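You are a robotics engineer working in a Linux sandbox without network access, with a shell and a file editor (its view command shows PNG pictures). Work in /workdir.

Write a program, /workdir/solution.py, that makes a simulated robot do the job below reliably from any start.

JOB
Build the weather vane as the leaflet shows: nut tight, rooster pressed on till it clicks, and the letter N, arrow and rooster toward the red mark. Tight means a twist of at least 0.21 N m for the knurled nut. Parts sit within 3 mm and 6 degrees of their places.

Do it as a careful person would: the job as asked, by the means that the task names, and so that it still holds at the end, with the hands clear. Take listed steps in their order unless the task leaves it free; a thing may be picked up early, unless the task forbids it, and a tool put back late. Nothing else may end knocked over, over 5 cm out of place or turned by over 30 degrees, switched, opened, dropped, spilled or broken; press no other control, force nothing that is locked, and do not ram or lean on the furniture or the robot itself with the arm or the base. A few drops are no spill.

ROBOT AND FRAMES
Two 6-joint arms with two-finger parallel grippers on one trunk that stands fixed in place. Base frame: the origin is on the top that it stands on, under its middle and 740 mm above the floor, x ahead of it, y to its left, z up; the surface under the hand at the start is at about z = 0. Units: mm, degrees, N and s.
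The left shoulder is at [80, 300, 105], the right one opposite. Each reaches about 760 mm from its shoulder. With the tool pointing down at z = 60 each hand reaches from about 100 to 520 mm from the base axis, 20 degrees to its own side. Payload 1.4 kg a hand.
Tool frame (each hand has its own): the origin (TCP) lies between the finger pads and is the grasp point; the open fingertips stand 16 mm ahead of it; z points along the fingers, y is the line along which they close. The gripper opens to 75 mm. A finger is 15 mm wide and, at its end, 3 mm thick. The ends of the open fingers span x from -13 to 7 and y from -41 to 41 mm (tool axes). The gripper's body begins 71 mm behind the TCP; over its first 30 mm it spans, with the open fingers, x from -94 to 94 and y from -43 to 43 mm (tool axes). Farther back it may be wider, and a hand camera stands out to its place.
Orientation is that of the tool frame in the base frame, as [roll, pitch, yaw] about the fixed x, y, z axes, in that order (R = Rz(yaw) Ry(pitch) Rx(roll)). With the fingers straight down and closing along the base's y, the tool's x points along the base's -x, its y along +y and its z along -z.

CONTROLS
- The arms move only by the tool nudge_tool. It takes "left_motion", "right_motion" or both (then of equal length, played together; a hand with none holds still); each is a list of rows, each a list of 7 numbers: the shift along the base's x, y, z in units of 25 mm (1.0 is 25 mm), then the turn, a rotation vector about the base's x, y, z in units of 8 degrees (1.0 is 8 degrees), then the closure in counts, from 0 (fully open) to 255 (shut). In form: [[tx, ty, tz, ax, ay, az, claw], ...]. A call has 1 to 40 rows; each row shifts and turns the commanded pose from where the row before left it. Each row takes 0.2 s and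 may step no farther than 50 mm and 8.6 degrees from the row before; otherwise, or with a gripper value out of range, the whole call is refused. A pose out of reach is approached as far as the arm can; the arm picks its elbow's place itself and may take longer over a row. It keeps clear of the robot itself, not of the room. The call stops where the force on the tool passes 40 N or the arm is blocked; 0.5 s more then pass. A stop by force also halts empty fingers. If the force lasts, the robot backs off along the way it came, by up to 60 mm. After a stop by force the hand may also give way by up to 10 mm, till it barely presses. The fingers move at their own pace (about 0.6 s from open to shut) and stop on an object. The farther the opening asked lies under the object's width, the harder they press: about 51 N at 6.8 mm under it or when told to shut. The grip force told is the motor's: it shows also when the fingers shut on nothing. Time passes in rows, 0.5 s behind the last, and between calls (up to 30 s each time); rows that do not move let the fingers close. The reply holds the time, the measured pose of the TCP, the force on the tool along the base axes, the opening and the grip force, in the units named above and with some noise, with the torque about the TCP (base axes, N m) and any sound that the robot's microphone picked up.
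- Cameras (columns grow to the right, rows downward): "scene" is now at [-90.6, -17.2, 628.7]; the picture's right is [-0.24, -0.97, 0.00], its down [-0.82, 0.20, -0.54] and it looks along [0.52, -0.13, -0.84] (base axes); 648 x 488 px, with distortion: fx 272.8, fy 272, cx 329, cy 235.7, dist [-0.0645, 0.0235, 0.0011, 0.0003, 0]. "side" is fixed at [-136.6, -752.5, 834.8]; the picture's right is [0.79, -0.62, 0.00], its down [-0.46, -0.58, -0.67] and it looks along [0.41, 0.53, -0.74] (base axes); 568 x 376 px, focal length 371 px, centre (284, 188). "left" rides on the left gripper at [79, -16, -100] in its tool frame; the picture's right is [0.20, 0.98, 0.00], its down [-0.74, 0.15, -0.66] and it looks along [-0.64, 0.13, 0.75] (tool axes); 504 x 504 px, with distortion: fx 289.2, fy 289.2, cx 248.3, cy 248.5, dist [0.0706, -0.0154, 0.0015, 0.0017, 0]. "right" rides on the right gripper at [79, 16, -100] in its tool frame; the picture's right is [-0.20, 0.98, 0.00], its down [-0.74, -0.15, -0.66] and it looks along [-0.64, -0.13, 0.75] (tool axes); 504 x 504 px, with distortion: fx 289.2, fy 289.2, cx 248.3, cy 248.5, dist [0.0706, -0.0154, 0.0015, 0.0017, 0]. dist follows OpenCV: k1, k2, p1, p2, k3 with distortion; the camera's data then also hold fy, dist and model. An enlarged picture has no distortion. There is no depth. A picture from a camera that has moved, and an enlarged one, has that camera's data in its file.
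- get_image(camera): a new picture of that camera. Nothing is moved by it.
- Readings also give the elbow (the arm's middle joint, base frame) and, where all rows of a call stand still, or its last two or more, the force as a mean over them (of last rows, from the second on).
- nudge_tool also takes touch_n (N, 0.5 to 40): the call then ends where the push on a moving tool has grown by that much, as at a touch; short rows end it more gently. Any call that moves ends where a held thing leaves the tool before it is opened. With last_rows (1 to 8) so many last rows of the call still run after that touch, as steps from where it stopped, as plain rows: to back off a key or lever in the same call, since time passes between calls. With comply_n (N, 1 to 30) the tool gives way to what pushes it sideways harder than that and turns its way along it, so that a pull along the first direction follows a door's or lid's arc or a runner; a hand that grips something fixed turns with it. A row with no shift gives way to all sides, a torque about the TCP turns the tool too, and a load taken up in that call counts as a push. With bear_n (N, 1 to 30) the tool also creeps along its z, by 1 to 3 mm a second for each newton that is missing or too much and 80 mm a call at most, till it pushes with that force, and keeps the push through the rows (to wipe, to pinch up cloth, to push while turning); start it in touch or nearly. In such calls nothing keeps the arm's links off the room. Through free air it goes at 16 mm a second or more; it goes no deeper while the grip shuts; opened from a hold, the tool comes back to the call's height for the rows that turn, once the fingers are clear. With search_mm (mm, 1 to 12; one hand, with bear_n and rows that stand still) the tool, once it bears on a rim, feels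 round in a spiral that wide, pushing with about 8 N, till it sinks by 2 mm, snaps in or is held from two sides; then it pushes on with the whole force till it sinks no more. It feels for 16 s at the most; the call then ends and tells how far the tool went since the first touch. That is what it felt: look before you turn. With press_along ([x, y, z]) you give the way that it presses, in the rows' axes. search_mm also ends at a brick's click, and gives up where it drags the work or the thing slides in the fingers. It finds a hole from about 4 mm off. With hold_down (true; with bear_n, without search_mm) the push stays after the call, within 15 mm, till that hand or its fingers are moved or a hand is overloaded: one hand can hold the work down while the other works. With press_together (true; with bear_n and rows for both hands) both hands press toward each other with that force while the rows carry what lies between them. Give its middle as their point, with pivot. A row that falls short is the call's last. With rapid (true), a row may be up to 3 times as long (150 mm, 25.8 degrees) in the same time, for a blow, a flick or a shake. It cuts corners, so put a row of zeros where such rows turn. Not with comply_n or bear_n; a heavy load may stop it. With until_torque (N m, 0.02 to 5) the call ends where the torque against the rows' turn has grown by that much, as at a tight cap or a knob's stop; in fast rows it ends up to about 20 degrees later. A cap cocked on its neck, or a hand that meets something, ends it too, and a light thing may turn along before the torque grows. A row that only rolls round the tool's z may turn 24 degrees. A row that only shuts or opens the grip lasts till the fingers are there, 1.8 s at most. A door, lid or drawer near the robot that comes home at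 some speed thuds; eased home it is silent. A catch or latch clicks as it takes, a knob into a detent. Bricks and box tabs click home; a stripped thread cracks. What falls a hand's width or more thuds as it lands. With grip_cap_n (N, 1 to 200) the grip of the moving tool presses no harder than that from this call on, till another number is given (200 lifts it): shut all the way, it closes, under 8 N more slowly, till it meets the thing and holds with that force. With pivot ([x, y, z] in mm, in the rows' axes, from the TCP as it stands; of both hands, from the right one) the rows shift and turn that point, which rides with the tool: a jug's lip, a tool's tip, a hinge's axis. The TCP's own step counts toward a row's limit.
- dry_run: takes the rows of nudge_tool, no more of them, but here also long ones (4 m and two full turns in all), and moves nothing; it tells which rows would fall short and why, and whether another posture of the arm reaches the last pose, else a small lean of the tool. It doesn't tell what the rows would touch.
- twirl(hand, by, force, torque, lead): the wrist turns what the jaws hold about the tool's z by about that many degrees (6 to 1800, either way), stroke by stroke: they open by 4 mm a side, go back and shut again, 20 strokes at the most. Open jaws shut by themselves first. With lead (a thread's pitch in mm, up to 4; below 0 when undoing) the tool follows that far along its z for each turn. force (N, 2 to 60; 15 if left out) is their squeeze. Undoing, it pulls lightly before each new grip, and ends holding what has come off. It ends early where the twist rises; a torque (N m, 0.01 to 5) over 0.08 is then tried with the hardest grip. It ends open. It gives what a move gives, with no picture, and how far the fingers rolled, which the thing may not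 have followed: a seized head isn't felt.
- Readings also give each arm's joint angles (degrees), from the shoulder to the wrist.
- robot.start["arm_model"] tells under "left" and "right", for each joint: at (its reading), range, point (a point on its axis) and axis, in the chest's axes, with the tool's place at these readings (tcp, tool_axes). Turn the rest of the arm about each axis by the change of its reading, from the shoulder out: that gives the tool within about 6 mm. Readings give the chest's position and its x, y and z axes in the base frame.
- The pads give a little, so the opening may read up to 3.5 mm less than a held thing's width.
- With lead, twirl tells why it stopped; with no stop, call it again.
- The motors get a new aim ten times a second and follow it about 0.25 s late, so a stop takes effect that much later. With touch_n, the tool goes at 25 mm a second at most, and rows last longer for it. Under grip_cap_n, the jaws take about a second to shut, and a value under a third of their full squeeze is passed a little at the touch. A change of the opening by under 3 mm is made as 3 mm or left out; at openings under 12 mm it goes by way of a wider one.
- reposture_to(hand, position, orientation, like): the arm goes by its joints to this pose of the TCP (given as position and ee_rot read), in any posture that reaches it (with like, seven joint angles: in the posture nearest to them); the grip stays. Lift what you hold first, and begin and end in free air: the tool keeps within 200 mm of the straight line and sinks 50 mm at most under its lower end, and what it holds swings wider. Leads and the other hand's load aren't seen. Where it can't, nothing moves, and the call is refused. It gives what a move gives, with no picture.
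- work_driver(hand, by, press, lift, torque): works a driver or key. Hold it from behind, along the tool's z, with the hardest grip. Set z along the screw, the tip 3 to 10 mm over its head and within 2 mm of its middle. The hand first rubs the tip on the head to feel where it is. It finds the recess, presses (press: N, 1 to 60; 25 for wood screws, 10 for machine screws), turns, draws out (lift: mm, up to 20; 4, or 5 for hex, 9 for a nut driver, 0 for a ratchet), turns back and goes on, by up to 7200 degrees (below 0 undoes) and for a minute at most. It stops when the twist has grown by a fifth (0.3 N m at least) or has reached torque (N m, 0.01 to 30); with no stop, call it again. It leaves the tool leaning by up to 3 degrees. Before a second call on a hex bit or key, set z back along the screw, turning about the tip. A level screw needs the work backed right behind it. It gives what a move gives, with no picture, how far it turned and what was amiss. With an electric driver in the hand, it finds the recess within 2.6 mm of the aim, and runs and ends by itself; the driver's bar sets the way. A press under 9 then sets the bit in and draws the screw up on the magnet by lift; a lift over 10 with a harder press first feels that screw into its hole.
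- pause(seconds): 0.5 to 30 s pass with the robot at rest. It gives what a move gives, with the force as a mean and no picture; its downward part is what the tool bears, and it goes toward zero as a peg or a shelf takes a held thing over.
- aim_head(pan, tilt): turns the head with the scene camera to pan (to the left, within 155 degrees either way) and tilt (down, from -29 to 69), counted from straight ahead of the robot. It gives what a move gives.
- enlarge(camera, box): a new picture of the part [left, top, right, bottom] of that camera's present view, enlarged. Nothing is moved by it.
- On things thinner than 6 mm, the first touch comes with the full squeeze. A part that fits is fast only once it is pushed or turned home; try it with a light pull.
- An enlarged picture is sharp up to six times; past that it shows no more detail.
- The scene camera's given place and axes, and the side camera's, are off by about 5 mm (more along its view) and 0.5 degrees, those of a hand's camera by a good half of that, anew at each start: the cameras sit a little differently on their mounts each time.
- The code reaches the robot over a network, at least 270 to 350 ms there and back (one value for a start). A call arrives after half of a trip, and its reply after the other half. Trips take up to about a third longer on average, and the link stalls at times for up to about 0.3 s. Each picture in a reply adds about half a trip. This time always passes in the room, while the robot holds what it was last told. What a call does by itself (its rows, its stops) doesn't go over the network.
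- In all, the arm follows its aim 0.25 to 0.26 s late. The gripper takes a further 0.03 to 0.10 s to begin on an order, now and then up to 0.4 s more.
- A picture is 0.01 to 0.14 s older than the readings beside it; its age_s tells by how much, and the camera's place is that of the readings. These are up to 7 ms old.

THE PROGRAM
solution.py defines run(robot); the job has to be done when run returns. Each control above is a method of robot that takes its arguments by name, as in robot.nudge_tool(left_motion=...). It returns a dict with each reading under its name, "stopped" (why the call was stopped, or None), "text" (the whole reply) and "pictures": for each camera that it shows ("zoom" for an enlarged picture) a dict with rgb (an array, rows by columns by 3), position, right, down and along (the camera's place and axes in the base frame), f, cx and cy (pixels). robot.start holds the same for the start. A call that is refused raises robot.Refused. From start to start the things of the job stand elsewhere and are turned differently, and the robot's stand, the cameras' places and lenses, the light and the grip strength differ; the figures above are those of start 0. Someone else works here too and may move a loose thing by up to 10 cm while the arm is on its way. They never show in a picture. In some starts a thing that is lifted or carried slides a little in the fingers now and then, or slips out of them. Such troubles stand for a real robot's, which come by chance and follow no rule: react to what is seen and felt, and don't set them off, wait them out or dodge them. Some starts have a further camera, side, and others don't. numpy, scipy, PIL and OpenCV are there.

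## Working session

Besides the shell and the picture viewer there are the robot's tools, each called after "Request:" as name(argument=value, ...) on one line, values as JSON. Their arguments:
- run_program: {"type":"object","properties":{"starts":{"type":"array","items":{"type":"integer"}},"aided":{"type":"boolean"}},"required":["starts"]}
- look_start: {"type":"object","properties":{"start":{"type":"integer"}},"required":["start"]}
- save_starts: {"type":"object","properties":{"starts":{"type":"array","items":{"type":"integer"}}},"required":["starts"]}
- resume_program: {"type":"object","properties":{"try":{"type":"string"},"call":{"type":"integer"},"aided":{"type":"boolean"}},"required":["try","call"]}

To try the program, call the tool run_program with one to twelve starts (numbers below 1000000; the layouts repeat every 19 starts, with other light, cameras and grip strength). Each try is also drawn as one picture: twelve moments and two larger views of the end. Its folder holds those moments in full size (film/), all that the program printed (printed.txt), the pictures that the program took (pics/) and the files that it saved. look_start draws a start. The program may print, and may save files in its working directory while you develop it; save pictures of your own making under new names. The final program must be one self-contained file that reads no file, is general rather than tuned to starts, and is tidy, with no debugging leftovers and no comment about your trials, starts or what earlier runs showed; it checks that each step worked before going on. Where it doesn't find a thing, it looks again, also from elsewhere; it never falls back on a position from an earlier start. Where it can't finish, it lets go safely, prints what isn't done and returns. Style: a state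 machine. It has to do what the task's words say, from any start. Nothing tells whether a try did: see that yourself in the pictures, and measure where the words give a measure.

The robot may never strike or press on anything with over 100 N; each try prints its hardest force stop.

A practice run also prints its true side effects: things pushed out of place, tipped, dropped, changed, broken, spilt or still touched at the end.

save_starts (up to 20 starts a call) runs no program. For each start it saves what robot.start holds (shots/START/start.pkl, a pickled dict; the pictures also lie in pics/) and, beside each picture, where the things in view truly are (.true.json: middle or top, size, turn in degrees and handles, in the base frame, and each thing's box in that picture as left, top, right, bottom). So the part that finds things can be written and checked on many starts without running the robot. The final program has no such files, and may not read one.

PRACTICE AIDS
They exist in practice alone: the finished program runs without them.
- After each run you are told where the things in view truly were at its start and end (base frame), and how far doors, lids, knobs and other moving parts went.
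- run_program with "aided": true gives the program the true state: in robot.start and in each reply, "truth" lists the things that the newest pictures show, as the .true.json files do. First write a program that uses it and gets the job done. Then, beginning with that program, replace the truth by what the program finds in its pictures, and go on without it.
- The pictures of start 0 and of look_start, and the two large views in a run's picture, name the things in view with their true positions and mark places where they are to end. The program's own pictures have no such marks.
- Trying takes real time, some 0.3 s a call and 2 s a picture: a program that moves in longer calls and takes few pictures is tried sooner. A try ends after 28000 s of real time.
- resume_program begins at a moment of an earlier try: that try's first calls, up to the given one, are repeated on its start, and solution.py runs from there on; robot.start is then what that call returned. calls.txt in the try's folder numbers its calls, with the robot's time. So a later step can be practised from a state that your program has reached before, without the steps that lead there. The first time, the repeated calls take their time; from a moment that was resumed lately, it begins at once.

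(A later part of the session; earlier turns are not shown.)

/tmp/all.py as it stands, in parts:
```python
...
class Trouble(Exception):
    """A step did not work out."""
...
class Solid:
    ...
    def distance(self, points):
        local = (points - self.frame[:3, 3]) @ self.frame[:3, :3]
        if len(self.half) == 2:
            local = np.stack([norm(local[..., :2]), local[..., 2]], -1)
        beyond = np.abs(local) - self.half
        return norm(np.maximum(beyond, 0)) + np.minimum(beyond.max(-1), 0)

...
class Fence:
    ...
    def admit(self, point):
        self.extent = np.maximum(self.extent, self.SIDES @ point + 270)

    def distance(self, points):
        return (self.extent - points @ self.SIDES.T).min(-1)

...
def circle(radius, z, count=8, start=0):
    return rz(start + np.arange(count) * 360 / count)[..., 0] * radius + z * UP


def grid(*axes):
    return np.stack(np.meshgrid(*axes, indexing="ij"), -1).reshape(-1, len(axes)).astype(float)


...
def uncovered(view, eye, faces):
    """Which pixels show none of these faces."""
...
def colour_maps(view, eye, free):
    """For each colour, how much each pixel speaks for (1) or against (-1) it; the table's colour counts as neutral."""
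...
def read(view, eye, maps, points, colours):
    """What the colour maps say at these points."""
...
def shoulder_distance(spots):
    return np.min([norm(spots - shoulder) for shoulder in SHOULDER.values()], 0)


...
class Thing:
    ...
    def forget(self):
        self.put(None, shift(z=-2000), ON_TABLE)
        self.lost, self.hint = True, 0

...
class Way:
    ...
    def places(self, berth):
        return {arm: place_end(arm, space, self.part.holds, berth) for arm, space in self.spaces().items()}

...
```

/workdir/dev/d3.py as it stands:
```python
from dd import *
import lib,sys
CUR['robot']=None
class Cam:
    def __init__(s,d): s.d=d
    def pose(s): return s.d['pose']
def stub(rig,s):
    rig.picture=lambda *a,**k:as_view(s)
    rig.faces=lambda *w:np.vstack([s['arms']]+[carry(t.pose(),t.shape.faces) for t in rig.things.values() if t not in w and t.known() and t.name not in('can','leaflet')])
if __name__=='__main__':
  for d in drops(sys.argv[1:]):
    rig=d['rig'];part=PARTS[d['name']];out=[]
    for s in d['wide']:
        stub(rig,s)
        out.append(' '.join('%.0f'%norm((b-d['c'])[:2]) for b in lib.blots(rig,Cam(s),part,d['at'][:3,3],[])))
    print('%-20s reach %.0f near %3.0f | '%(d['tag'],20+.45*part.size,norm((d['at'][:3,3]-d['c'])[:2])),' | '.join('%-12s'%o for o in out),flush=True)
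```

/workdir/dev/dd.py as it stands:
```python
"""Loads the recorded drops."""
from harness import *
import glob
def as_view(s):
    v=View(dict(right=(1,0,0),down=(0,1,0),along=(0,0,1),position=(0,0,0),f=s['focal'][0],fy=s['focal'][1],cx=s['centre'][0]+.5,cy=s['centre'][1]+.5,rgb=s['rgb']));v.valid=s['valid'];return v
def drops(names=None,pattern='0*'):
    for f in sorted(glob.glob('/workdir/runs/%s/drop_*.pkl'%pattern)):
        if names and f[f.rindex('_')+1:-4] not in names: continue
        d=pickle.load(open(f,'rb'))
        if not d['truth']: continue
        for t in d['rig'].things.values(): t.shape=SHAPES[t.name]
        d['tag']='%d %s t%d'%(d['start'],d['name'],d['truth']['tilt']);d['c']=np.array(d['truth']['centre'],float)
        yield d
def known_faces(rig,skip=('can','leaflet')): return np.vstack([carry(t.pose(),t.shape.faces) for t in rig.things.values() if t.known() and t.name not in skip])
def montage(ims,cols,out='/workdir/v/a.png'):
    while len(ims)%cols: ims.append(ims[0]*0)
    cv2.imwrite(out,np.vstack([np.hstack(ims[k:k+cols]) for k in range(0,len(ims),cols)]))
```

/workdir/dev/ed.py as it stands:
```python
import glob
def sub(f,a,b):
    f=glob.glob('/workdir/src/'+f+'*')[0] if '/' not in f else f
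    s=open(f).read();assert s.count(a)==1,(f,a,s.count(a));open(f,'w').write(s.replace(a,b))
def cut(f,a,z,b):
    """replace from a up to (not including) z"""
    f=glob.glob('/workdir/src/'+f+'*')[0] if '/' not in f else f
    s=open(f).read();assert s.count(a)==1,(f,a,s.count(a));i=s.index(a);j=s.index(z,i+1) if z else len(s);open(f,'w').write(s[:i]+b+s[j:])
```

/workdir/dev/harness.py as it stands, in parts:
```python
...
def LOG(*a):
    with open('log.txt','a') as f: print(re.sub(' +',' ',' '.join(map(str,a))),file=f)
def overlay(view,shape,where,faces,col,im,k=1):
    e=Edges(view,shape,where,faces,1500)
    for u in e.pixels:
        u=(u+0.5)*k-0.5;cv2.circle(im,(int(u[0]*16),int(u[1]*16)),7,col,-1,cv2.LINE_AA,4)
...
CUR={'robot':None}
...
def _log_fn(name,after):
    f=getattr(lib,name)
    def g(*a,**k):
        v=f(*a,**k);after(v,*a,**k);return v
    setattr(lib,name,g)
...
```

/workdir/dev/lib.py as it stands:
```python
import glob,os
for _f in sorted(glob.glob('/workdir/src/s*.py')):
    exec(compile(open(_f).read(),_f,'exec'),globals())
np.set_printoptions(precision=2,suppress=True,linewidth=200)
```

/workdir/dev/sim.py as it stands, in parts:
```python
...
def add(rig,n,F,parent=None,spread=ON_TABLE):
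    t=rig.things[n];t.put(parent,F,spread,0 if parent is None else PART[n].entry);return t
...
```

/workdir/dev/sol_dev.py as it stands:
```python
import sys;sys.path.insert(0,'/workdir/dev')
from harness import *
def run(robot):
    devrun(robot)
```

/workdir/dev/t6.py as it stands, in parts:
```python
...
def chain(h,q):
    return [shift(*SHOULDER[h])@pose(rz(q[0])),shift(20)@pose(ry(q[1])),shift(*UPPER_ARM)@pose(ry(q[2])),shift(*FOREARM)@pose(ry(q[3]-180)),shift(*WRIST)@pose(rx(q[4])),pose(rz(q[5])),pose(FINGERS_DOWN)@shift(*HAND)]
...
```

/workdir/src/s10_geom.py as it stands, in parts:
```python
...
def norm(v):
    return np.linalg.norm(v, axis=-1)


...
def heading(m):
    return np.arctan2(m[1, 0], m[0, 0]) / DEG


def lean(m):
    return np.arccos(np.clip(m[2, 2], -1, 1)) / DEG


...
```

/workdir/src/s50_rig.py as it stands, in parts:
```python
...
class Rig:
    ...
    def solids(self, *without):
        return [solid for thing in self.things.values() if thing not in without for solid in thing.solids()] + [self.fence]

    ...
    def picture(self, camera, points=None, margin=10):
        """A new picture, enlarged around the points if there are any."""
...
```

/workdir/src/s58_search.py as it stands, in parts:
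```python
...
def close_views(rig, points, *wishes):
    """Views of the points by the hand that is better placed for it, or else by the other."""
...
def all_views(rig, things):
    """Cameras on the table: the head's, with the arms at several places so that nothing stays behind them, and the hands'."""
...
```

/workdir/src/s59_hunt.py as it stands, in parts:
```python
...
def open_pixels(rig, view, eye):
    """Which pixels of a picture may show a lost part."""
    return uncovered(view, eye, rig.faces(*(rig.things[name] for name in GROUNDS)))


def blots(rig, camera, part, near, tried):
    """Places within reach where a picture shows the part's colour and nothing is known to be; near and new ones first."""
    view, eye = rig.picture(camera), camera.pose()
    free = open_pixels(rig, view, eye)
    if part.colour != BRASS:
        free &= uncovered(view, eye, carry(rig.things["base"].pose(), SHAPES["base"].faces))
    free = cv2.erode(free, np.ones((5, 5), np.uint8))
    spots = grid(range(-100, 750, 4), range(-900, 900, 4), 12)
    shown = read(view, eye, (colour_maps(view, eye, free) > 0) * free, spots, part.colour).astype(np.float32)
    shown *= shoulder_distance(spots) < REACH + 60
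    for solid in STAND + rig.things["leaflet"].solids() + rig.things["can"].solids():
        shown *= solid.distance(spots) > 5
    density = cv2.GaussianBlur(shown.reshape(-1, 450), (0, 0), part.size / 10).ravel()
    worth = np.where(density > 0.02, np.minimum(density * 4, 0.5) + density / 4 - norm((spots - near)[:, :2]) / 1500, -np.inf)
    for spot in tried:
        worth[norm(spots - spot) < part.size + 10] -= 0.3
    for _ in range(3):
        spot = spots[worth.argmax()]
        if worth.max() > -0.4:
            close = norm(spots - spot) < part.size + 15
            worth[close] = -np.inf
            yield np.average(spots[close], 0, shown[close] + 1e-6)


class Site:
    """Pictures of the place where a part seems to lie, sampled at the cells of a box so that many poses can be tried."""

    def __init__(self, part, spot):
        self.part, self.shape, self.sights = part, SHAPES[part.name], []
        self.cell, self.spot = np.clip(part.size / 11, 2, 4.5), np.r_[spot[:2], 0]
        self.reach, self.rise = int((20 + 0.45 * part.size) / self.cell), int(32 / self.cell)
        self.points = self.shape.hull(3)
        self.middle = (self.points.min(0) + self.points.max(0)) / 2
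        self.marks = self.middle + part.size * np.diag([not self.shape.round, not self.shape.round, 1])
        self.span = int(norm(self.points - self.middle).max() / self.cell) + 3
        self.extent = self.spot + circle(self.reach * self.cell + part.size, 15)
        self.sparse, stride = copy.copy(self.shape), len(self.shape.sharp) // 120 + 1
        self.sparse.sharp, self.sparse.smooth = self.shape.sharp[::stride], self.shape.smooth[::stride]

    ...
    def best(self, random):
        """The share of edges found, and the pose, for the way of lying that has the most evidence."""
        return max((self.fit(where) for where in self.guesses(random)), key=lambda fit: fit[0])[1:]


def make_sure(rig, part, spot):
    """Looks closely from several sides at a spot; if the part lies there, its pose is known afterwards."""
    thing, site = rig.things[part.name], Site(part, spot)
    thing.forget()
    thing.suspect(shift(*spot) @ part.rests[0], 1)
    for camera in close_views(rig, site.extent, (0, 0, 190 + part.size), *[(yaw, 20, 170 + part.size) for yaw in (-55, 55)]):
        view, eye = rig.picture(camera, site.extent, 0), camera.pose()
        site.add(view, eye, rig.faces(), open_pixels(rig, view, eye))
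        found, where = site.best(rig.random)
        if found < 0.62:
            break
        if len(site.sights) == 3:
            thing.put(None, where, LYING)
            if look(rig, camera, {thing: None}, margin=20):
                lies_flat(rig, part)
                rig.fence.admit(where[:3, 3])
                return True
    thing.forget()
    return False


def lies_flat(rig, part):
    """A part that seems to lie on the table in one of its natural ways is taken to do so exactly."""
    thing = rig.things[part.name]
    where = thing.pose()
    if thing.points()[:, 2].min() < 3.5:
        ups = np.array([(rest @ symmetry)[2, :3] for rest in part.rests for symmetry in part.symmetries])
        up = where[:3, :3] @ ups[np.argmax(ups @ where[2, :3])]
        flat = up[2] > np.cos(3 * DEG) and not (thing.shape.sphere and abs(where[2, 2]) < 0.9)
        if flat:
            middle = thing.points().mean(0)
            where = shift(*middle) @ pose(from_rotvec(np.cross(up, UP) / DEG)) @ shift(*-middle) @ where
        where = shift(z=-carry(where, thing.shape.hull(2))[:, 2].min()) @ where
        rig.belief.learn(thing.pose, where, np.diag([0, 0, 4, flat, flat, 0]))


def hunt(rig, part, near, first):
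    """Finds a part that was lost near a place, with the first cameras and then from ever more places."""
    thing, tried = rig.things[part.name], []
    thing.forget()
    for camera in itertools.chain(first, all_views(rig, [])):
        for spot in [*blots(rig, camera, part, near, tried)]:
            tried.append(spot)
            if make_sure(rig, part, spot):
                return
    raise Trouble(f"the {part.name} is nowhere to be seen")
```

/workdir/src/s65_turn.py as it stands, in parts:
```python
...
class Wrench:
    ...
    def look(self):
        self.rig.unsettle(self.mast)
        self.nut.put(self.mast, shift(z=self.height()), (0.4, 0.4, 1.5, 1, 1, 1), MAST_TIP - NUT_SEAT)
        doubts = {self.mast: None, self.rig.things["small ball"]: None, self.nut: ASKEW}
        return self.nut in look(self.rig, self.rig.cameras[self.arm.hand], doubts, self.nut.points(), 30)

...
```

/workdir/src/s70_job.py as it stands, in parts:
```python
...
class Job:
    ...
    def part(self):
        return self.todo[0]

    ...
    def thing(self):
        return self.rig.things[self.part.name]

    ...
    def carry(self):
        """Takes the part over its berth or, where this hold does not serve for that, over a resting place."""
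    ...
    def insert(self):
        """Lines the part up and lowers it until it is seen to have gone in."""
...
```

```bash
cd /workdir; cat dev/harness.py; cat dev/mk.sh kl.sh
```

```text
"""Logging, overlays and checkpoints for practice runs."""
from sim2 import *
import lib,sys,os,re
class Proxy:
    def __init__(s,robot,n=0): s.r=robot;s.n=n;s.start=robot.start;s.Refused=robot.Refused;s.last=None;s.verbose=False;s.truth={}
    def __getattr__(s,name):
        def call(**kw):
            r=getattr(s.r,name)(**kw);s.n+=1
            for t in r.get('truth') or []: s.truth[TN.get(t['name'],t['name'])]=t
            if name=='nudge_tool':
                s.last=r;h='left' if 'left_motion' in kw else 'right';rows=np.array(kw[h+'_motion']);opt={k:v for k,v in kw.items() if 'motion' not in k}
                extra=r['text'].split('\n')
                extra=' | '.join(l for l in extra if not l.startswith(('left_','right_','t:','chest','head')) and 'joints allow' not in l)
                LOG('#%d t%.1f %s n%d d%s c%d %s -> p%s F%s M%s gap%.1f/%.0f %s'%(s.n,r['t'],h[0],len(rows),np.round(rows[:,:6].sum(0)*[25,25,25,8,8,8],1),rows[-1,6],opt or '',r[h+'_position'],r.get(h+'_mean force') or r[h+'_contact_force'],r[h+'_torque'],r[h+'_finger_gap'],r[h+'_finger_force'],extra))
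            return r
        return call
def LOG(*a):
    with open('log.txt','a') as f: print(re.sub(' +',' ',' '.join(map(str,a))),file=f)
def overlay(view,shape,where,faces,col,im,k=1):
    e=Edges(view,shape,where,faces,1500)
    for u in e.pixels:
        u=(u+0.5)*k-0.5;cv2.circle(im,(int(u[0]*16),int(u[1]*16)),7,col,-1,cv2.LINE_AA,4)
_M=lib.Match.__init__
CUR={'robot':None}
def _match(self,view,shape,expected,covariance,faces,*a,**k):
    t0=time.process_time();_M(self,view,shape,expected,covariance,faces,*a,**k)
    if CUR['robot'] is None: return
    name=next((n for n,s in SHAPES.items() if s is shape),'other');n=CUR['robot'].n
    if not hasattr(view,'im'): view.im=(255*(view.rgb[...,::-1]/255.)**0.75).astype(np.uint8)
    overlay(view,shape,self.pose,faces,(0,255,0) if self.found>0.55 else (0,0,255),view.im)
    os.makedirs('ov',exist_ok=True);cv2.imwrite('ov/%04d.jpg'%n,view.im,[1,90])
    if self.count:
        os.makedirs('m',exist_ok=True)
        if not os.path.exists('m/%04d.png'%n): cv2.imwrite('m/%04d.png'%n,view.rgb[...,::-1])
        near=faces[(faces[...,2].min(1)<expected[2,3]+150)].astype(np.float32)
        pickle.dump(dict(focal=view.focal,centre=view.centre,name=name,expected=expected,covariance=covariance,faces=near,pose=self.pose,found=self.found),open('m/%04d_%s.pkl'%(n,name),'wb'))
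    if self.count: LOG('   @%d %-10s found %.2f n%d off%s sd%s cpu%.1f'%(n,name,self.found,self.count,np.round(difference(self.pose,expected),1),np.round(np.sqrt(np.diag(covariance)),1),time.process_time()-t0))
lib.Match.__init__=_match
def begin(robot,n=0):
    p=CUR['robot']=Proxy(robot,n);return p
def checkpoint(rig,tag,**more):
    r=rig.robot;rig.robot=None
    pickle.dump((rig,r.n,more),open('ck_%s.pkl'%tag.replace(' ','_'),'wb'));rig.robot=r;LOG('== checkpoint',tag,'call',r.n);print('ck',tag,r.n,end='; ')
def restore(robot,path):
    rig,n,more=pickle.load(open(path,'rb'));rig.robot=begin(robot,n)
    for t in rig.things.values():
        t.shape=SHAPES[t.name]
        if not hasattr(t,'entry'): t.entry=PART[t.name].entry if t.parent else 0
    for a in rig.arms.values():
        if not hasattr(a,'aim'): a.aim=a.read
    return rig,more
def which_start():
    return int(os.path.basename(os.getcwd()).split('start')[1].split('_')[0])

def load_match(f):
    d=pickle.load(open(f,'rb'));rgb=cv2.imread(f[:f.rindex('/')+5]+'.png')[...,::-1]
    d['view']=View(dict(right=(1,0,0),down=(0,1,0),along=(0,0,1),position=(0,0,0),f=d['focal'][0],fy=d['focal'][1],cx=d['centre'][0]+.5,cy=d['centre'][1]+.5,rgb=rgb));d['file']=f
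    return d


STATES='wake survey choose find offer_arrow pick carry set_down insert click release check tighten point finish recover give_up inspect_all hand_over'.split()
def _wrap(name):
    f=getattr(lib.Job,name)
    @functools.wraps(f)
    def g(self):
        r=self.rig.robot;part=self.todo[0].name if self.todo else '-'
        LOG('== %s %s call %d t%.0f real%.0f'%(name,part,r.n,r.last['t'] if r.last else 0,time.time()-T0))
        if name in('choose','tighten','point','recover','insert','finish'):
            self.rig.robot=None;pickle.dump((self,name,r.n),open('ck_%04d_%s_%s.pkl'%(r.n,name,part.replace(' ','')),'wb'));self.rig.robot=r
        try: nxt=f(self)
        except Exception as e:
            LOG('!! TROUBLE',name,part,'call',r.n,repr(e))
            if 'nowhere' in repr(e) or self.tries>7: raise RuntimeError('abort: '+repr(e))
            raise
        hs=lambda:' '.join('%s %.1f'%(n,heading(inverse(self.rig.things['base'].pose())@self.rig.things[n].pose())) for n in('mast','cross','arrow') if self.rig.things[n].bearers()[0].name=='base')
        if name=='check': LOG('SEAT',part,difference(self.rig.things[part].relative(),self.leg.berth.seat),hs())
        if name in('tighten','finish'): LOG('SEAT --',hs(),'base',self.rig.things['base'].pose()[:3,3].round(1),'%.1f'%heading(self.rig.things['base'].pose()))
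        return nxt
    setattr(lib.Job,name,g)
T0=time.time()
for _n in STATES:
    if hasattr(lib.Job,_n): _wrap(_n)
def _log_fn(name,after):
    f=getattr(lib,name)
    def g(*a,**k):
        v=f(*a,**k);after(v,*a,**k);return v
    setattr(lib,name,g)
_log_fn('inspect',lambda v,rig,leg,c:LOG('OFF',leg.arm.load.name,difference(inverse(leg.berth.pose()@spin(leg.turn))@leg.arm.load.pose(),np.eye(4)),'grip',difference(leg.arm.load.relative()@leg.hold.tool,np.eye(4))))
def _plan(l): LOG('PLAN',l.hold.name,l.arm.hand,'tilt',tilt_of(l.hold),'w',l.hold.width,'cost %.1f'%l.cost,'turn',l.turn,'skew',l.side and l.side[1],'->',l.berth.host and l.berth.host.name,'final' if l.berth.final else 'aloft' if l.berth.aloft else 'rest',l.berth.place()[:3,3].round())
_log_fn('reach_for',lambda *a:None)
_rf=lib.reach_for
def _reach(rig,thing,leg): _plan(leg);return _rf(rig,thing,leg)
lib.reach_for=_reach
_log_fn('plan_placing',lambda v,*a:_plan(v))
_log_fn('lay',lambda v,rig,cam,part,spot:LOG('HUNT lay',cam.name,'call',rig.robot.n,spot.round(),'%.2f'%v[0],*(() if v[1] is None else (v[1][:3,3].round(),'up',v[1][2,:3],'yaw %.0f'%heading(v[1])))))
_log_fn('make_sure',lambda v,rig,part,w:LOG('HUNT sure',v,rig.things[part.name].pose()[:3,3].round(1),'up',rig.things[part.name].pose()[2,:3],'low %.1f'%rig.things[part.name].points()[:,2].min()))
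_log_fn('look_at_load',lambda v,rig,arm:LOG('LOAD',v,rig.belief[arm.load.name]))
_log_fn('plan_strokes',lambda v,rig:LOG('PLAN strokes',v[0].hand,tilt_of(v[1]),v[2:]))
_log_fn('heading_on_base',lambda v,rig,t:LOG('HEADING %s %.1f'%(t.name,v),'call',rig.robot.n))
def _wl(name):
    f=getattr(lib.Wrench,name)
    def g(s,*a):
        v=f(s,*a);LOG('NUT',name,v,s.nut.relative()[:3,3],'Mz %.2f'%s.arm.torque[2]);return v
    setattr(lib.Wrench,name,g)
_wl('look');_wl('pull')
def devrun(robot,ck=None,only=None):
    if ck:
        job,name,n=pickle.load(open(ck,'rb'));job.rig.robot=begin(robot,n)
        for t in job.rig.things.values(): t.shape=SHAPES[t.name]
        job.todo=[PARTS[p.name] for p in job.todo]
        for k,v in dict(tries=0,shunned=[],hitches=0,spot=None).items():
            if not hasattr(job,k): setattr(job,k,v)
        if not hasattr(job.rig,'clicked'): job.rig.clicked=False
        job.home=job.choose
    else: job,name=lib.Job(begin(robot)),'wake'
    if only: job.todo=[PARTS[n] for n in only]
    try: job.run(getattr(job,name))
    except Exception:
        import traceback;print(traceback.format_exc()[-1500:]);LOG(traceback.format_exc())
    print('base %.1f'%heading(job.rig.things['base'].pose()),'calls',job.rig.robot.n,'real %d'%(time.time()-T0))
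#!/bin/bash
# mk.sh [checkpoint path] : writes the dev stub
if [ -z "$1" ]; then cp /workdir/dev/sol_dev.py /workdir/solution.py; else
cat > /workdir/solution.py <<EOT
import sys;sys.path.insert(0,'/workdir/dev')
from harness import *
def run(robot):
    devrun(robot,'$(realpath $1)')
EOT
fi
#!/bin/bash
# usage: kl.sh RUN [from-call [to-call]] : log lines; without a range only the key lines
L=/workdir/runs/$1/log.txt
if [ -z "$2" ]; then grep -E '^(==|!!|PLAN|SEAT|NUT|HEADING|HUNT|DROP)' $L | grep -vE '^== (release|check|carry|choose|insert)' | cut -c1-150
else awk -v a=$2 -v b=${3:-99999} '{ if ($1 ~ /^[#@][0-9]+$/) n=substr($1,2)+0; if (n>=a && n<=b) print }' $L | cut -c1-${4:-210}; fi
```

```bash
cd /workdir; cat > /tmp/e.py <<'EOF'
import sys;sys.path.insert(0,'/workdir/dev')
from ed import *
cut('/workdir/dev/harness.py',"_log_fn('lay'","_log_fn('make_sure'",'''_sb=lib.Site.best
def _best(s,r):
    keep,CUR['robot']=CUR['robot'],None;v=_sb(s,r);CUR['robot']=keep
    if keep:
        view,eye,faces,_=s.sights[-1];im=view.rgb[...,::-1].copy();overlay(view,s.shape,eye@v[1],faces,(255,0,0),im);os.makedirs('ov',exist_ok=True);cv2.imwrite('ov/%04d.jpg'%keep.n,im)
        LOG('HUNT site call',keep.n,len(s.sights),s.spot.round(),'%.2f'%v[0],v[1][:3,3].round(),'up',v[1][2,:3],'yaw %.0f'%heading(v[1]))
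    return v
lib.Site.best=_best
''')
sub('/workdir/dev/harness.py',"        if not hasattr(job.rig,'clicked')","        if not hasattr(job.rig,'random'): job.rig.random=np.random.default_rng(0)\n        if not hasattr(job.rig,'clicked')")
EOF
python3 /tmp/e.py; cd dev; timeout 500 python3 d3.py
```

```text
57 E t90             reach 33 near  55 |  5 195 239    | 5 198 213    | 5 197 214    | 5 199 211   
57 N t0              reach 33 near  51 |  117 34 66    | 115 30 111   | 114 34 110   | 114 30 575  
57 S t91             reach 33 near  34 |  670 682 740  | 5 443 518    | 5 20 10      | 3 12 466    
57 W t94             reach 34 near  77 |  66 21 123    | 55 22 120    | 57 20 120    | 55 21 120   
57 arrow t0          reach 78 near  16 |  42 98 73     | 17 75 54     | 17 73 53     | 19 74 55    
57 mast t99          reach 67 near 111 |  158 181 366  | 56 206 124   | 93 198 129   | 53 107 112  
57 nut t0            reach 28 near  70 |  469 541 453  | 3 295 305    | 1 294 304    | 6 299 311   
57 sleeve t90        reach 28 near  44 |  158 331 354  | 3 58 339     | 1 50 340     | 3 339 280   
62 N t90             reach 33 near  29 |  9 34 64      | 6 67 117     | 4 61 10      | 7 67 126    
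62 S t91             reach 33 near  41 |  4 13 421     | 17 93 686    | 15 14 101    | 17 486 6    
62 W t103            reach 34 near  42 |  143 115 154  | 9 138 107    | 7 143 110    | 8 113 137   
62 nut t0            reach 28 near  32 |  13           | 389 432 488  | 392 438 511  | 387 422 496 
62 rooster t48       reach 50 near  31 |  47 97 169    | 14 35 38     | 19 37 44     | 15 34 32    
62 small ball t0     reach 29 near 337 |  18 304 7     | 954 860 936  | 862 960 940  | 945 849 931 
65 N t95             reach 33 near  33 |  91 77 405    | 9 93 63      | 7 90 58      | 10 99 74    
65 S t91             reach 33 near  19 |  14           | 12 472 537   | 8 33 28      | 16 492 559  
65 W t0              reach 34 near  72 |  110 110 122  | 20 124 70    | 20 127 64    | 26 117 74   
65 arrow t90         reach 78 near  37 |  149 213 269  | 242 87 437   | 87 233 423   | 239 410 87  
65 nut t180          reach 28 near  43 |               | 8 319 372    | 10 324 377   | 7 317 370   
65 sleeve t90        reach 28 near  37 |  9 303 247    | 9 363 15     | 8 17 369     | 360 390 356 
70 E t90             reach 33 near  47 |  152 95 183   | 91 6 154     | 88 148 11    | 97 3 159    
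70 N t77             reach 33 near  66 |               | 5 180 173    | 10 182 172   | 8 182 24    
70 S t91             reach 33 near  28 |  20 106       | 14 454 494   | 12 38 144    | 14 456 499  
70 W t14             reach 34 near   6 |  111 68 101   | 27 114 111   | 27 109 108   | 32 117 115  
70 cross t0          reach 62 near   5 |  11 48 41     | 4 185 293    | 10 175 67    | 3 273 230   
70 nut t0            reach 28 near  15 |  6 13 368     | 6 405 500    | 5 494 464    | 23 503 531  
70 rooster t65       reach 50 near  86 |  55 119 199   | 35 28 58     | 74 201 190   | 37 29 63    
70 small ball t72    reach 29 near 129 |  270 291 291  | 272 8 289    | 267 4 284    | 273 9 291   
73 E t90             reach 33 near  27 |  9 111 96     | 11 110 102   | 9 104 99     | 10 105 109  
73 N t146            reach 33 near  25 |  8 34 9       | 54 10 865    | 53 876 829   | 54 8 508    
73 S t99             reach 33 near  36 |  6 7          | 5 858 5      | 13 869 942   | 6 533 546   
73 W t68             reach 34 near  37 |  88 160 91    | 2 92 134     | 3 86 9       | 4 89 133    
73 arrow t2          reach 78 near  51 |  393 483      | 45 130 40    | 74 142 104   | 45 131 39   
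73 mast t94          reach 67 near 131 |  140 217 190  | 88 2 321     | 84 333 344   | 72 9 342    
73 nut t90           reach 28 near  46 |  17           | 8 382 470    | 8 386 450    | 9 378 466   
73 rooster t88       reach 50 near 106 |  20 46 13     | 9 155 35     | 268 230      | 7 157 31    
73 sleeve t0         reach 28 near   8 |  1 21 238     | 1 10 492     | 4 8 494      | 487 521 520 
74 E t90             reach 33 near  77 |  10 28 147    | 16 33 157    | 16 34 159    | 20 35 155   
74 N t0              reach 33 near  54 |  55 68 41     | 21 90 555    | 25 93 103    | 21 90 536   
74 W t83             reach 34 near  47 |  118 133 152  | 3 97 123     | 5 105 126    | 3 95 120    
```

```bash
cd /workdir; cat > /tmp/e.py <<'EOF'
import sys;sys.path.insert(0,'/workdir/dev')
from ed import *
cut('s59','def blots(','class Site','''def blots(rig, camera, part, near, tried):
    """Places within reach where a picture shows the part's colour and nothing is known to be, each with its worth."""
    view, eye, base = rig.picture(camera), camera.pose(), SHAPES["base"].faces
    alike = base if part.colour == COPPER else base[base[..., 2].max(1) > 15]
    free = open_pixels(rig, view, eye) & uncovered(view, eye, carry(rig.things["base"].pose(), alike))
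    free = cv2.erode(free, np.ones((5, 5), np.uint8))
    spots = grid(range(-100, 750, 4), range(-900, 900, 4), 12)
    shown = read(view, eye, (colour_maps(view, eye, free) > 0) * free, spots, part.colour).astype(np.float32)
    shown *= shoulder_distance(spots) < REACH + 60
    for solid in STAND + rig.things["leaflet"].solids() + rig.things["can"].solids():
        shown *= solid.distance(spots) > 5
    density = cv2.GaussianBlur(shown.reshape(-1, 450), (0, 0), part.size / 10).ravel()
    worth = np.where(density > 0.02, np.minimum(density * 4, 0.5) + density / 4 - norm((spots - near)[:, :2]) / 1000, -np.inf)
    for spot in tried:
        worth[norm(spots - spot) < part.size + 10] -= 0.4
    while worth.max() > -1:
        close = norm(spots - spots[worth.argmax()]) < 1.5 * part.size + 15
        yield worth.max(), np.average(spots[close], 0, shown[close] + 1e-6)
        worth[close] = -np.inf


''')
sub('/workdir/dev/d3.py',"' '.join('%.0f'%norm((b-d['c'])[:2]) for b in lib.blots(rig,Cam(s),part,d['at'][:3,3],[]))","' '.join('%.0f:%.0f'%(norm((b-d['c'])[:2]),w*100) for w,b in itertools.islice(lib.blots(rig,Cam(s),part,d['at'][:3,3],[]),3))")
sub('/workdir/dev/d3.py',"%-12s","%-22s")
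EOF
python3 /tmp/e.py; cd dev; timeout 500 python3 d3.py
```

```text
57 E t90             reach 33 near  55 |  5:55 197:45 231:36     | 5:60 201:45 213:41     | 5:61 200:45 211:41     | 5:59 201:46 210:42    
57 N t0              reach 33 near  51 |  111:54 36:53 73:44     | 115:54 29:53 103:39    | 34:54 114:53 107:17    | 114:54 30:52 53:20    
57 S t91             reach 33 near  34 |  670:-2 739:-14 853:-33 | 4:64 446:22 170:17     | 5:63 173:2 1144:-48    | 2:66 463:21 422:19    
57 W t94             reach 34 near  77 |  55:62 22:60 123:49     | 41:64 22:57 120:50     | 43:63 22:57 120:49     | 44:64 23:60 120:49    
57 arrow t0          reach 78 near  16 |  45:55 85:22 68:6       | 19:54 185:5 620:-3     | 13:54 587:0 250:-3     | 14:54 611:-1 171:-2   
57 mast t99          reach 67 near 111 |  164:29 189:21 341:9    | 44:49 102:34 84:34     | 50:48 88:33 296:27     | 50:50 77:35 143:26    
57 nut t0            reach 28 near  70 |  470:30 452:28 503:26   | 2:67 299:38 404:21     | 1:67 298:38 490:20     | 6:67 304:37 311:21    
57 sleeve t90        reach 28 near  44 |  171:60 157:54 88:50    | 4:69 92:59 56:57       | 4:69 82:56 46:53       | 4:69 87:59 121:50     
62 N t90             reach 33 near  29 |  11:58 35:51 313:-8     | 6:60 51:49 117:34      | 3:61 50:51 89:3        | 8:64 52:50 126:40     
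62 S t91             reach 33 near  41 |  5:64 421:-7 517:-18    | 16:48 93:37 128:14     | 12:49 93:10 99:6       | 14:46 489:19 97:11    
62 W t103            reach 34 near  42 |  137:57 117:54          | 9:63 120:55 137:51     | 7:64 123:54 142:51     | 8:64 120:56 135:47    
62 nut t0            reach 28 near  32 |  13:67                  | 391:38 424:33 484:24   | 393:38 439:32 512:22   | 390:39 419:34 501:25  
62 rooster t48       reach 50 near  31 |  58:50 117:40 246:26    | 6:61 92:41 39:6        | 12:60 91:41 39:23      | 8:61 119:40 35:10     
62 small ball t0     reach 29 near 337 |  18:41 304:25 306:-23   | 858:12 957:9 947:4     | 860:12 961:8 948:5     | 850:12 948:10 981:5   
65 N t95             reach 33 near  33 |  90:57 76:12 98:2       | 13:65 93:58 45:57      | 8:65 89:59 46:56       | 13:64 98:59 66:55     
65 S t91             reach 33 near  19 |  14:60                  | 12:59 477:21 530:16    | 8:60 20:46 26:27       | 16:59 59:25 499:17    
65 W t0              reach 34 near  72 |  110:58 101:51 112:44   | 123:58 26:57 58:54     | 127:57 25:57 61:55     | 117:58 31:56 63:55    
65 arrow t90         reach 78 near  37 |  141:52 199:34 807:-0   | 33:49 220:29 435:12    | 36:50 177:13 422:-2    | 54:47 221:28 410:17   
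65 nut t180          reach 28 near  43 |                         | 8:69 319:45 373:39     | 10:68 324:44 379:39    | 7:69 316:45 371:40    
65 sleeve t90        reach 28 near  37 |  9:70 252:39 175:38     | 9:69 363:40 394:39     | 8:69 400:38 369:38     | 388:40 360:40 351:39  
70 E t90             reach 33 near  47 |  152:60 95:60 183:47    | 90:63 5:62 154:59      | 87:63 11:62 147:60     | 97:62 3:62 159:58     
70 N t77             reach 33 near  66 |                         | 6:64 181:41 19:26      | 10:64 183:40 19:3      | 10:63 182:43 23:26    
70 S t91             reach 33 near  28 |  20:53 106:1            | 14:61 40:25 457:23     | 11:59 22:20 91:13      | 14:61 458:23 142:19   
70 W t14             reach 34 near   6 |  106:55 84:51 101:9     | 27:62 114:58 112:54    | 26:63 108:59 109:53    | 32:62 117:57 115:55   
70 cross t0          reach 62 near   5 |  17:60 422:17 64:8      | 16:58 182:36 301:28    | 13:60 166:38 276:27    | 15:59 273:35 218:21   
70 nut t0            reach 28 near  15 |  6:73 372:27 399:24     | 6:72 405:28 500:26     | 6:73 463:29 489:27     | 23:55 504:26 531:21   
70 rooster t65       reach 50 near  86 |  70:42 150:32 259:21    | 25:55 47:30 203:21     | 89:49 193:24 159:4     | 32:55 194:20 46:18    
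70 small ball t72    reach 29 near 129 |  275:61 290:53 287:21   | 277:61 8:61 288:48     | 272:61 4:60 283:49     | 278:61 9:60 290:49    
73 E t90             reach 33 near  27 |  9:61 107:56 96:55      | 11:63 111:56 102:55    | 8:63 104:56 99:50      | 10:62 105:55 108:55   
73 N t146            reach 33 near  25 |  16:64 33:51            | 46:62 19:54 855:-11    | 53:57 50:11 873:-11    | 46:60 20:56 510:7     
73 S t99             reach 33 near  36 |  7:62                   | 5:64 846:-9 816:-14    | 13:59 868:-9 835:-14   | 5:63 533:7 549:3      
73 W t68             reach 34 near  37 |  89:60 155:45           | 2:63 102:59 118:49     | 3:64 79:53 792:-6      | 4:63 99:58 115:49     
73 arrow t2          reach 78 near  51 |  436:-19 470:-32        | 55:55 138:16 58:2      | 95:54 144:12 116:-9    | 52:55 137:11 610:2    
73 mast t94          reach 67 near 131 |  163:30 240:17 74:6     | 79:52 64:36 305:35     | 94:50 319:35 344:26    | 83:52 68:36 324:34    
73 nut t90           reach 28 near  46 |  17:56                  | 8:63 382:40 443:32     | 8:65 386:40 447:31     | 9:66 377:41 441:31    
73 rooster t88       reach 50 near 106 |  20:52                  | 9:54 114:46            | 259:3                  | 7:54 110:49           
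73 sleeve t0         reach 28 near   8 |  6:73 20:66 237:44      | 1:72 343:30 488:27     | 4:72 340:30 335:28     | 486:27 524:24 338:21  
74 E t90             reach 33 near  77 |  13:60 26:47 155:45     | 19:64 114:45 157:45    | 20:63 159:46 123:45    | 21:64 155:46 107:44   
74 N t0              reach 33 near  54 |  54:65 64:60 38:51      | 21:60 90:59 558:14     | 25:61 93:60 101:-1     | 21:59 90:58 543:15    
74 W t83             reach 34 near  47 |  123:60 131:44 133:43   | 3:61 97:58 118:54      | 5:62 105:58 124:56     | 3:61 95:56 119:54     
```

```bash
cd /workdir; cat > /tmp/e.py <<'EOF'
import sys;sys.path.insert(0,'/workdir/dev')
from ed import *
sub('s59','int((20 + 0.45 * part.size) / self.cell)','int((24 + 0.55 * part.size) / self.cell)')
cut('s59','def hunt(',None,'''def hunt(rig, part, near, first):
    """Finds a part that was lost near a place, with the first cameras and then from ever more places."""
    tried, near = [], near * (1, 1, 0)
    rig.things[part.name].forget()
    above = close_views(rig, near + circle(90, 10), (0, 5, 330))
    for count, camera in enumerate(itertools.chain(first, above, all_views(rig, []))):
        for worth, spot in [*itertools.islice(blots(rig, camera, part, near, tried), 2)]:
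            if worth > 0.5 - count / 25:
                tried.append(spot)
                if make_sure(rig, part, spot):
                    return
    raise Trouble(f"the {part.name} is nowhere to be seen")


''')
EOF
python3 /tmp/e.py
cat > dev/d4.py <<'EOF'
from d3 import *
rng=np.random.default_rng(0);out={}
for d in drops(sys.argv[1:]):
    if len(d['close'])<4: continue
    rig=d['rig'];part=PARTS[d['name']];t0=time.time();res=[];th=rig.things[part.name]
    for absent in (0,1):
        site=lib.Site(part,d['c']+rng.uniform(-1,1,3)*18);r=[]
        for s in d['close'][:3]:
            stub(rig,s);v=as_view(s)
            site.add(v,s['pose'],rig.faces(),lib.open_pixels(rig,v,s['pose']))
            f,W=site.best(rng);r.append('%.2f'%f)
            if not absent: r[-1]+='/%3.0f'%lean(W)
            if absent and f<0.55: break
        if not absent: th.put(None,W,lib.LYING);out[d['start'],d['name']]=W
        res.append(' '.join(r))
    print('%-20s'%d['tag'],' | '.join(res),'%.0f s'%(time.time()-t0),flush=True)
pickle.dump(out,open('/workdir/dev/lying_%s.pkl'%sys.argv[1],'wb'))
EOF
cd dev; export OMP_NUM_THREADS=1 OPENBLAS_NUM_THREADS=1; (timeout 570 python3 d4.py N S W E > /tmp/a.txt 2>&1 &) ; timeout 570 python3 d4.py mast rooster arrow sleeve nut smallball cross > /tmp/b.txt 2>&1; sleep 3; cat /tmp/a.txt /tmp/b.txt
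```

```text
57 E t90             0.88/ 91 0.88/ 90 0.87/ 90 | 0.65 0.87 0.89 31 s
57 N t0              0.82/  1 0.85/  1 0.87/  1 | 0.52 18 s
57 S t91             0.82/ 91 0.84/ 91 0.84/ 91 | 0.82 0.83 0.84 27 s
57 W t94             0.81/ 94 0.82/ 94 0.84/ 94 | 0.53 14 s
62 N t90             0.88/ 90 0.88/ 90 0.87/ 90 | 0.53 16 s
62 S t91             0.79/ 92 0.75/ 90 0.79/ 91 | 0.66 0.29 22 s
62 W t103            0.86/102 0.88/102 0.87/102 | 0.87 0.89 0.87 27 s
65 N t95             0.76/ 91 0.84/ 94 0.84/ 95 | 0.79 0.57 0.28 34 s
65 S t91             0.78/ 91 0.81/ 91 0.79/ 91 | 0.63 0.80 0.80 35 s
65 W t0              0.77/  0 0.82/  0 0.82/  0 | 0.51 18 s
70 E t90             0.86/ 89 0.88/ 90 0.88/ 90 | 0.20 19 s
70 N t77             0.88/ 77 0.89/ 77 0.90/ 77 | 0.58 0.89 0.90 34 s
70 S t91             0.79/ 92 0.81/ 91 0.82/ 91 | 0.82 0.82 0.82 34 s
70 W t14             0.79/ 14 0.81/ 14 0.83/ 14 | 0.34 17 s
73 E t90             0.89/ 91 0.91/ 91 0.91/ 91 | 0.91 0.92 0.92 30 s
73 N t146            0.88/146 0.88/145 0.88/146 | 0.69 0.63 0.32 33 s
73 S t99             0.80/100 0.82/ 99 0.81/ 99 | 0.56 0.35 25 s
73 W t68             0.81/ 68 0.83/ 68 0.84/ 68 | 0.51 17 s
74 E t90             0.74/ 90 0.72/ 90 0.75/ 91 | 0.62 0.27 22 s
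74 N t0              0.84/  1 0.85/  1 0.85/  1 | 0.52 16 s
74 W t83             0.82/ 83 0.67/ 83 0.64/ 83 | 0.60 0.27 17 s
57 arrow t0          0.84/  0 0.83/  0 0.83/  0 | 0.46 27 s
57 mast t99          0.85/ 98 0.82/ 99 0.83/ 99 | 0.49 19 s
57 nut t0            0.88/179 0.88/179 0.88/179 | 0.84 0.88 0.89 27 s
57 sleeve t90        0.90/ 90 0.94/ 90 0.92/ 90 | 0.90 0.94 0.92 35 s
62 nut t0            0.87/179 0.88/179 0.90/179 | 0.84 0.89 0.92 27 s
62 rooster t48       0.71/ 48 0.70/ 48 0.72/ 48 | 0.28 13 s
62 small ball t0     0.95/  1 0.96/  1 0.95/179 | 0.72 0.72 0.73 80 s
65 arrow t90         0.80/ 90 0.79/ 90 0.79/ 90 | 0.38 27 s
65 nut t180          0.83/178 0.85/  0 0.85/180 | 0.86 0.87 0.87 33 s
65 sleeve t90        0.94/ 90 0.95/ 90 0.93/ 90 | 0.94 0.94 0.92 45 s
70 cross t0          0.80/  0 0.80/  0 0.81/  0 | 0.80 0.80 0.81 29 s
70 nut t0            0.84/177 0.86/179 0.88/180 | 0.82 0.86 0.89 34 s
70 rooster t65       0.37/ 69 0.73/ 64 0.74/ 64 | 0.24 15 s
70 small ball t72    0.87/108 0.88/105 0.90/106 | 0.87 0.86 0.76 72 s
73 arrow t2          0.85/  2 0.84/  2 0.83/  2 | 0.84 0.83 0.80 34 s
73 mast t94          0.77/ 93 0.76/ 93 0.76/ 93 | 0.55 0.29 20 s
73 nut t90           0.84/ 90 0.89/ 90 0.89/ 90 | 0.65 0.88 0.89 26 s
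```

```bash
cd /workdir; cat > /tmp/e.py <<'EOF'
import sys;sys.path.insert(0,'/workdir/dev')
from ed import *
cut('s59','''        found, where = site.best(rig.random)
        if found < 0.62''','def lies_flat','''        if len(site.sights) > 1:
            found, where = site.best(rig.random)
            if found < 0.5:
                break
        if len(site.sights) > 2:
            thing.put(None, where, LYING)
            if found > 0.6 and look(rig, camera, {thing: None}, margin=20):
                lies_flat(rig, part)
                rig.fence.admit(where[:3, 3])
                return True
    thing.forget()
    return False


''')
EOF
python3 /tmp/e.py
cat > dev/d5.py <<'EOF'
from d3 import *
rng=np.random.default_rng(0);out=pickle.load(open('lying_N.pkl','rb'))
for d in drops(sys.argv[1:]):
    if len(d['close'])<4: continue
    rig=d['rig'];part=PARTS[d['name']];site=lib.Site(part,d['c'])
    for s in d['close'][:3]:
        stub(rig,s);v=as_view(s);site.add(v,s['pose'],rig.faces(),lib.open_pixels(rig,v,s['pose']))
    out[d['start'],d['name']]=site.best(rng)[1]
pickle.dump(out,open('lying.pkl','wb'))
EOF
cd dev; timeout 500 python3 d5.py mast rooster arrow sleeve nut smallball cross; cat sim2.py t2.py; cat ../src/s40_plan.py
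```

```text
from sim import *
def tilt_of(h): return round(np.arctan2(-h.tool[2,0],-h.tool[2,2])/DEG)
def rest_arms(rig):
    for h,a in rig.arms.items(): a.set_read(forward(h,[-SIDE[h]*45,-25,92,70,0,0]));a.load=None;a.gap=75
import lib
def follow(rig,p,n=5):
    th=rig.things[p.name];t=''
    job=Job.__new__(Job);job.rig=rig;job.todo=[p];job.shunned=[]
    def fake(rig,wanted,slack): a=rig.things['arrow'];a.anchor=a.anchor@spin(wanted-heading_on_base(rig,rig.things['arrow']))
    for n in range(n):
        if p.name=='rooster' and not isinstance(th.parent,Arm):
            old,lib.swing=lib.swing,fake;job.offer_arrow();lib.swing=old
        pl=job.way().next_leg(job.goal())
        if not pl: t+='NONE';break
        t+='%s%d/%.1f%s'%(pl.arm.hand[0].upper()+('e' if p.host=='cross' and pl.hold.width>9 else ''),tilt_of(pl.hold),pl.cost-pl.berth.shortfall(pl.hold)/25,'@%d'%(pl.turn if p.name=='arrow' else heading_on_base(rig,rig.things['arrow'])) if p.name in('arrow','rooster') and pl.berth.final else '')
        if pl.side[1]: t+='s%d'%pl.side[1]
        rest_arms(rig)
        if pl.berth.aloft:
            pl.arm.set_read(shift(z=HOVER)@pl.berth.place()@pl.hold.tool);pl.arm.gap=pl.hold.width;pl.arm.load=th
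            th.put(pl.arm,inverse(pl.hold.tool),ON_TABLE/8);t+='~'
        else:
            th.put(pl.berth.host,pl.berth.seat@spin(pl.turn)@pl.berth.rest,ON_TABLE,pl.berth.entry)
            if pl.berth.final: break
            t+='>' if lean(pl.berth.rest)<5 else '_'
    else: t+='LOOP'
    rest_arms(rig)
    return t
if __name__=='__main__':
    import sys
    only=[a for a in sys.argv[1:] if not a.isdigit()];ss=[int(a) for a in sys.argv[1:] if a.isdigit()]
    for s in ss or range(19):
        rig=offline(s);o=[];t0=time.time()
        for p in PARTS.values():
            if not only or p.name in only: o.append(p.name[:3]+':'+follow(rig,p))
            rig.things[p.name].put(rig.things[p.host],p.seat,ON_TABLE)
        print(s,' '.join(o),'%.1fs'%(time.time()-t0),flush=True)
from sim2 import *
import sys,time
# offline fallen-part planning: random poses
rng=np.random.default_rng(int(sys.argv[1]))
for name in sys.argv[2:]:
    p=PARTS[name];o=[];t0=time.time()
    for k in range(8):
        s=int(rng.integers(19));rig=offline(s)
        for q in PARTS.values():
            if q is p: break
            rig.things[q.name].put(rig.things[q.host],q.seat,ON_TABLE)
        th=rig.things[name];solids=rig.solids(th)+STAND
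        while True:
            spot=np.r_[rig.things['base'].pose()[:2,3]+rng.normal(size=2)*170,0]
            F=pose(rz(rng.uniform(0,360)),spot)@p.rests[rng.integers(len(p.rests))]
            if min(so.distance(carry(F,th.shape.hull())).min() for so in solids)>8 and 100<spot[0]<600: break
        th.put(None,F,ON_TABLE);t1=time.time()
        r=follow(rig,p);o.append('%d(%d,%d,%d):%s[%ds]'%(s,*spot[:2],lean(F),r,time.time()-t1))
    print(name,' '.join(o),flush=True)
# ---------------------------------------------------------------- clearance and paths

def _rod(a, b, radius, count):
    return [(*p, radius) for p in np.linspace(a, b, count)]


def _finger_balls():
    """Balls (x, y beyond the pad, z, radius) that fill one finger."""
    balls = []
    for z, near, far, thick in ((13, 5.5, -8, 4), (6, 6.5, -13, 5), (-2, 7.5, -18, 7), (-11, 8, -24, 10), (-22, 9, -32, 14),
                                (-35, 10, -42, 19), (-48, 10, -58, 24), (-60, 10, -94, 24)):
        r = thick / 2
        balls += _rod((near - r, r, z), (far + r, r, z), r, int(np.ceil((near - far) / max(thick * 0.8, 5))))
    return np.array(balls)


FINGER_BALLS = _finger_balls()
BODY_BALLS = np.array([(x, y, -84, 15) for x in np.linspace(-80, -8, 5) for y in np.linspace(-30, 30, 4)]
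                      + _rod((-44, 0, -115), (-44, 0, -170), 33, 4) + [(-85, 0, -110, 20)]
                      + _rod((-89, -36, -76), (-89, 36, -76), 7, 7))
ARM_BALLS = (np.array(_rod((0, 0, 60), (0, 0, 264), 44, 6)),
             np.array(_rod((-45, 0, 30), (-60, 0, 245), 40, 7)),
             np.array([(0, 0, -30, 38), (45, 0, -74, 36), (70, 0, -74, 30)]))


@functools.lru_cache
def hand_balls(hand, gap):
    camera = np.array([79, 16 * SIDE[hand], -101])
    fingers = [(FINGER_BALLS + (0, gap / 2, 0, 0)) * (1, side, 1, 1) for side in (1, -1)]
    return np.vstack(fingers + [BODY_BALLS, _rod((-5, 0, -135), camera, 7, 9), [(*camera, 18)]])


def place_balls(at, rot, balls):
    """Balls given in a frame (or in many frames at once) in the outer frame."""
    centres = balls[:, :3] @ np.swapaxes(rot, -1, -2) + at[..., None, :]
    return np.concatenate([centres, np.broadcast_to(balls[:, 3:], centres.shape[:-1] + (1,))], -1)


def gaps(these, those):
    """The distances between two sets of balls."""
    a, b = these[..., :3], those[..., :3]
    squares = dot(a, a)[..., None] + dot(b, b)[..., None, :] - 2 * a @ np.swapaxes(b, -1, -2)
    return np.sqrt(np.maximum(squares, 0)) - these[..., 3:] - those[..., None, :, 3]


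def as_balls(points, radius):
    return np.c_[points, np.full(len(points), radius)]


# the robot's fixed parts, with the distance that it keeps from them by itself
STAND = [post(146, 0, 33), post(80, 0, 600, -10), block(120, 120, 540, 720, -90)] + [
    solid for x, y, _ in SHOULDER.values()
    for solid in (post(134, 0, 155, x + 5, y), block(104, 225, 0, 52, x, y))]


COARSE_HAND = np.array([(-44, 0, -85, 72), (-44, 0, -150, 40), (-15, 0, -25, 58), (70, 0, -104, 32), (25, 0, -120, 22)])


class Space:
    """The room as one arm meets it, with what its hand holds; the other arm may take any of the given postures.

    The other hand is given a wide berth, unless its fingers' gap is told.
    """

    def __init__(self, hand, gap, solids, postures=(), load=np.zeros((0, 4)), floor=0, other_gap=None):
        self.hand, self.gap, self.load, self.floor, self.solids = hand, gap, load, floor, list(solids) + STAND
        other = HANDS[hand == "right"]
        bodies = [balls + (0, 0, 0, 10) for balls in (*ARM_BALLS, COARSE_HAND)]
        if other_gap is not None:
            bodies[-1] = hand_balls(other, round(other_gap)) + (0, 0, 0, 3)
        self.other = np.vstack([np.zeros((0, 4))] + [
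            place_balls(*link, balls) for joints in postures for link, balls in zip(links(other, joints), bodies)])

    def clearance(self, joints, gap=None, tips=1, floor=None):
        """The least distance to anything, for each set of joint angles; that of the fingertips counts tips times."""
        hand = np.vstack([hand_balls(self.hand, self.gap if gap is None else gap), self.load])
        upper, fore, wrist, tool = (place_balls(*link, balls) for link, balls in
                                    zip(links(self.hand, np.atleast_2d(joints)), (*ARM_BALLS, hand)))
        balls = np.concatenate([upper[:, 2:], fore, wrist, tool], 1)
        centres, radii = balls[..., :3], balls[..., 3]
        least = centres[..., 2] - radii - (self.floor if floor is None else floor)
        low, high = centres.min((0, 1)), centres.max((0, 1))
        for solid in self.solids:
            if solid.near(low, high):
                least = np.minimum(least, solid.distance(centres) - radii)
        least[:, -len(hand):] *= np.where(hand[:, 2] > -15, tips, 1)
        least = least.min(1)
        for mine, theirs in ((balls, self.other[None]), (tool, upper)):
            if theirs.shape[1]:
                least = np.minimum(least, gaps(mine, theirs).min((1, 2)))
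        return least

    def way_out(self, tool, then):
        """Where the tool best goes in a straight line to get out of a tight spot and have room in the space that follows."""
        best, most = tool, -np.inf
        for direction in (-tool[:3, 2], unit(UP - tool[:3, 2]), UP, unit(UP + tool[:3, 0]), -tool[:3, 2] * (1, 1, 0)):
            poses = np.array([shift(*direction * mm) @ tool for mm in range(0, 140, 7)])
            way = backward(self.hand, poses)
            clear, room = self.clearance(way, floor=0), joint_room(self.hand, way)
            usable = np.cumprod((clear > min(clear[0] - 1.5, 8)) & (room > min(room[0] - 0.5, 2)))
            clear = np.where(usable, np.minimum(np.minimum(clear, then.clearance(way)), 26), -np.inf)
            if clear.max() > most + 2:
                best, most = poses[clear.argmax()], clear.max()
            if most == 26:
                break
        return best

    def route(self, start, goal, margin):
        """Joint-space waypoints that keep the margin, except near an end that lies closer; None if there are none."""
        ends = np.minimum(self.clearance([start, goal]) - 1, margin)
        room = min(joint_room(self.hand, np.array([start, goal])).min() - 0.5, 5)

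        def free(a, b):
            way = np.linspace(a, b, int(np.abs(b - a).max() / 2) + 2)
            need = np.minimum(*(end + 0.5 * np.abs(way - q).max(1) for end, q in zip(ends, (start, goal))))
            need = np.minimum(need, margin)
            return joint_room(self.hand, way).min() > room and all(
                (self.clearance(way[k::4]) >= need[k::4]).all() for k in (2, 0, 1, 3) if len(way) > k)

        if free(start, goal):
            return [goal]
        random = np.random.default_rng(0)
        vias = start + (goal - start) * random.uniform(0.1, 0.9, (500, 1)) + random.normal(size=(500, 6)) * random.uniform(3, 35, (500, 1))
        vias = vias[joint_room(self.hand, vias) > 6]
        costs = norm(vias - start) + norm(vias - goal) + links(self.hand, vias)[3][0][:, 2] / 4
        for via in vias[np.argsort(costs)][:250]:
            if self.clearance(via)[0] > margin and free(start, via) and free(via, goal):
                return [via, goal]
        low = np.maximum(LIMITS[self.hand][:, 0] + 6, np.minimum(start, goal) - 50)
        high = np.minimum(LIMITS[self.hand][:, 1] - 6, np.maximum(start, goal) + 50)
        trees = [[start]], [[goal]]
        for turn in range(1200):
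            mine, theirs = trees[turn % 2], trees[1 - turn % 2]
            aim = random.uniform(low, high)
            branch = min(mine, key=lambda way: norm(way[-1] - aim))
            new = branch[-1] + (aim - branch[-1]) * min(1, random.uniform(6, 45) / norm(aim - branch[-1]))
            if not free(branch[-1], new):
                continue
            mine.append(branch + [new])
            meeting = min(theirs, key=lambda way: norm(way[-1] - new))
            if free(new, meeting[-1]):
                way = (mine[-1] + meeting[::-1])[::1 if turn % 2 == 0 else -1]
                short = [0]
                while short[-1] < len(way) - 1:
                    short.append(next(k for k in range(len(way) - 1, short[-1], -1)
                                      if k == short[-1] + 1 or free(way[short[-1]], way[k])))
                return [way[k] for k in short[1:]]
        return None
```

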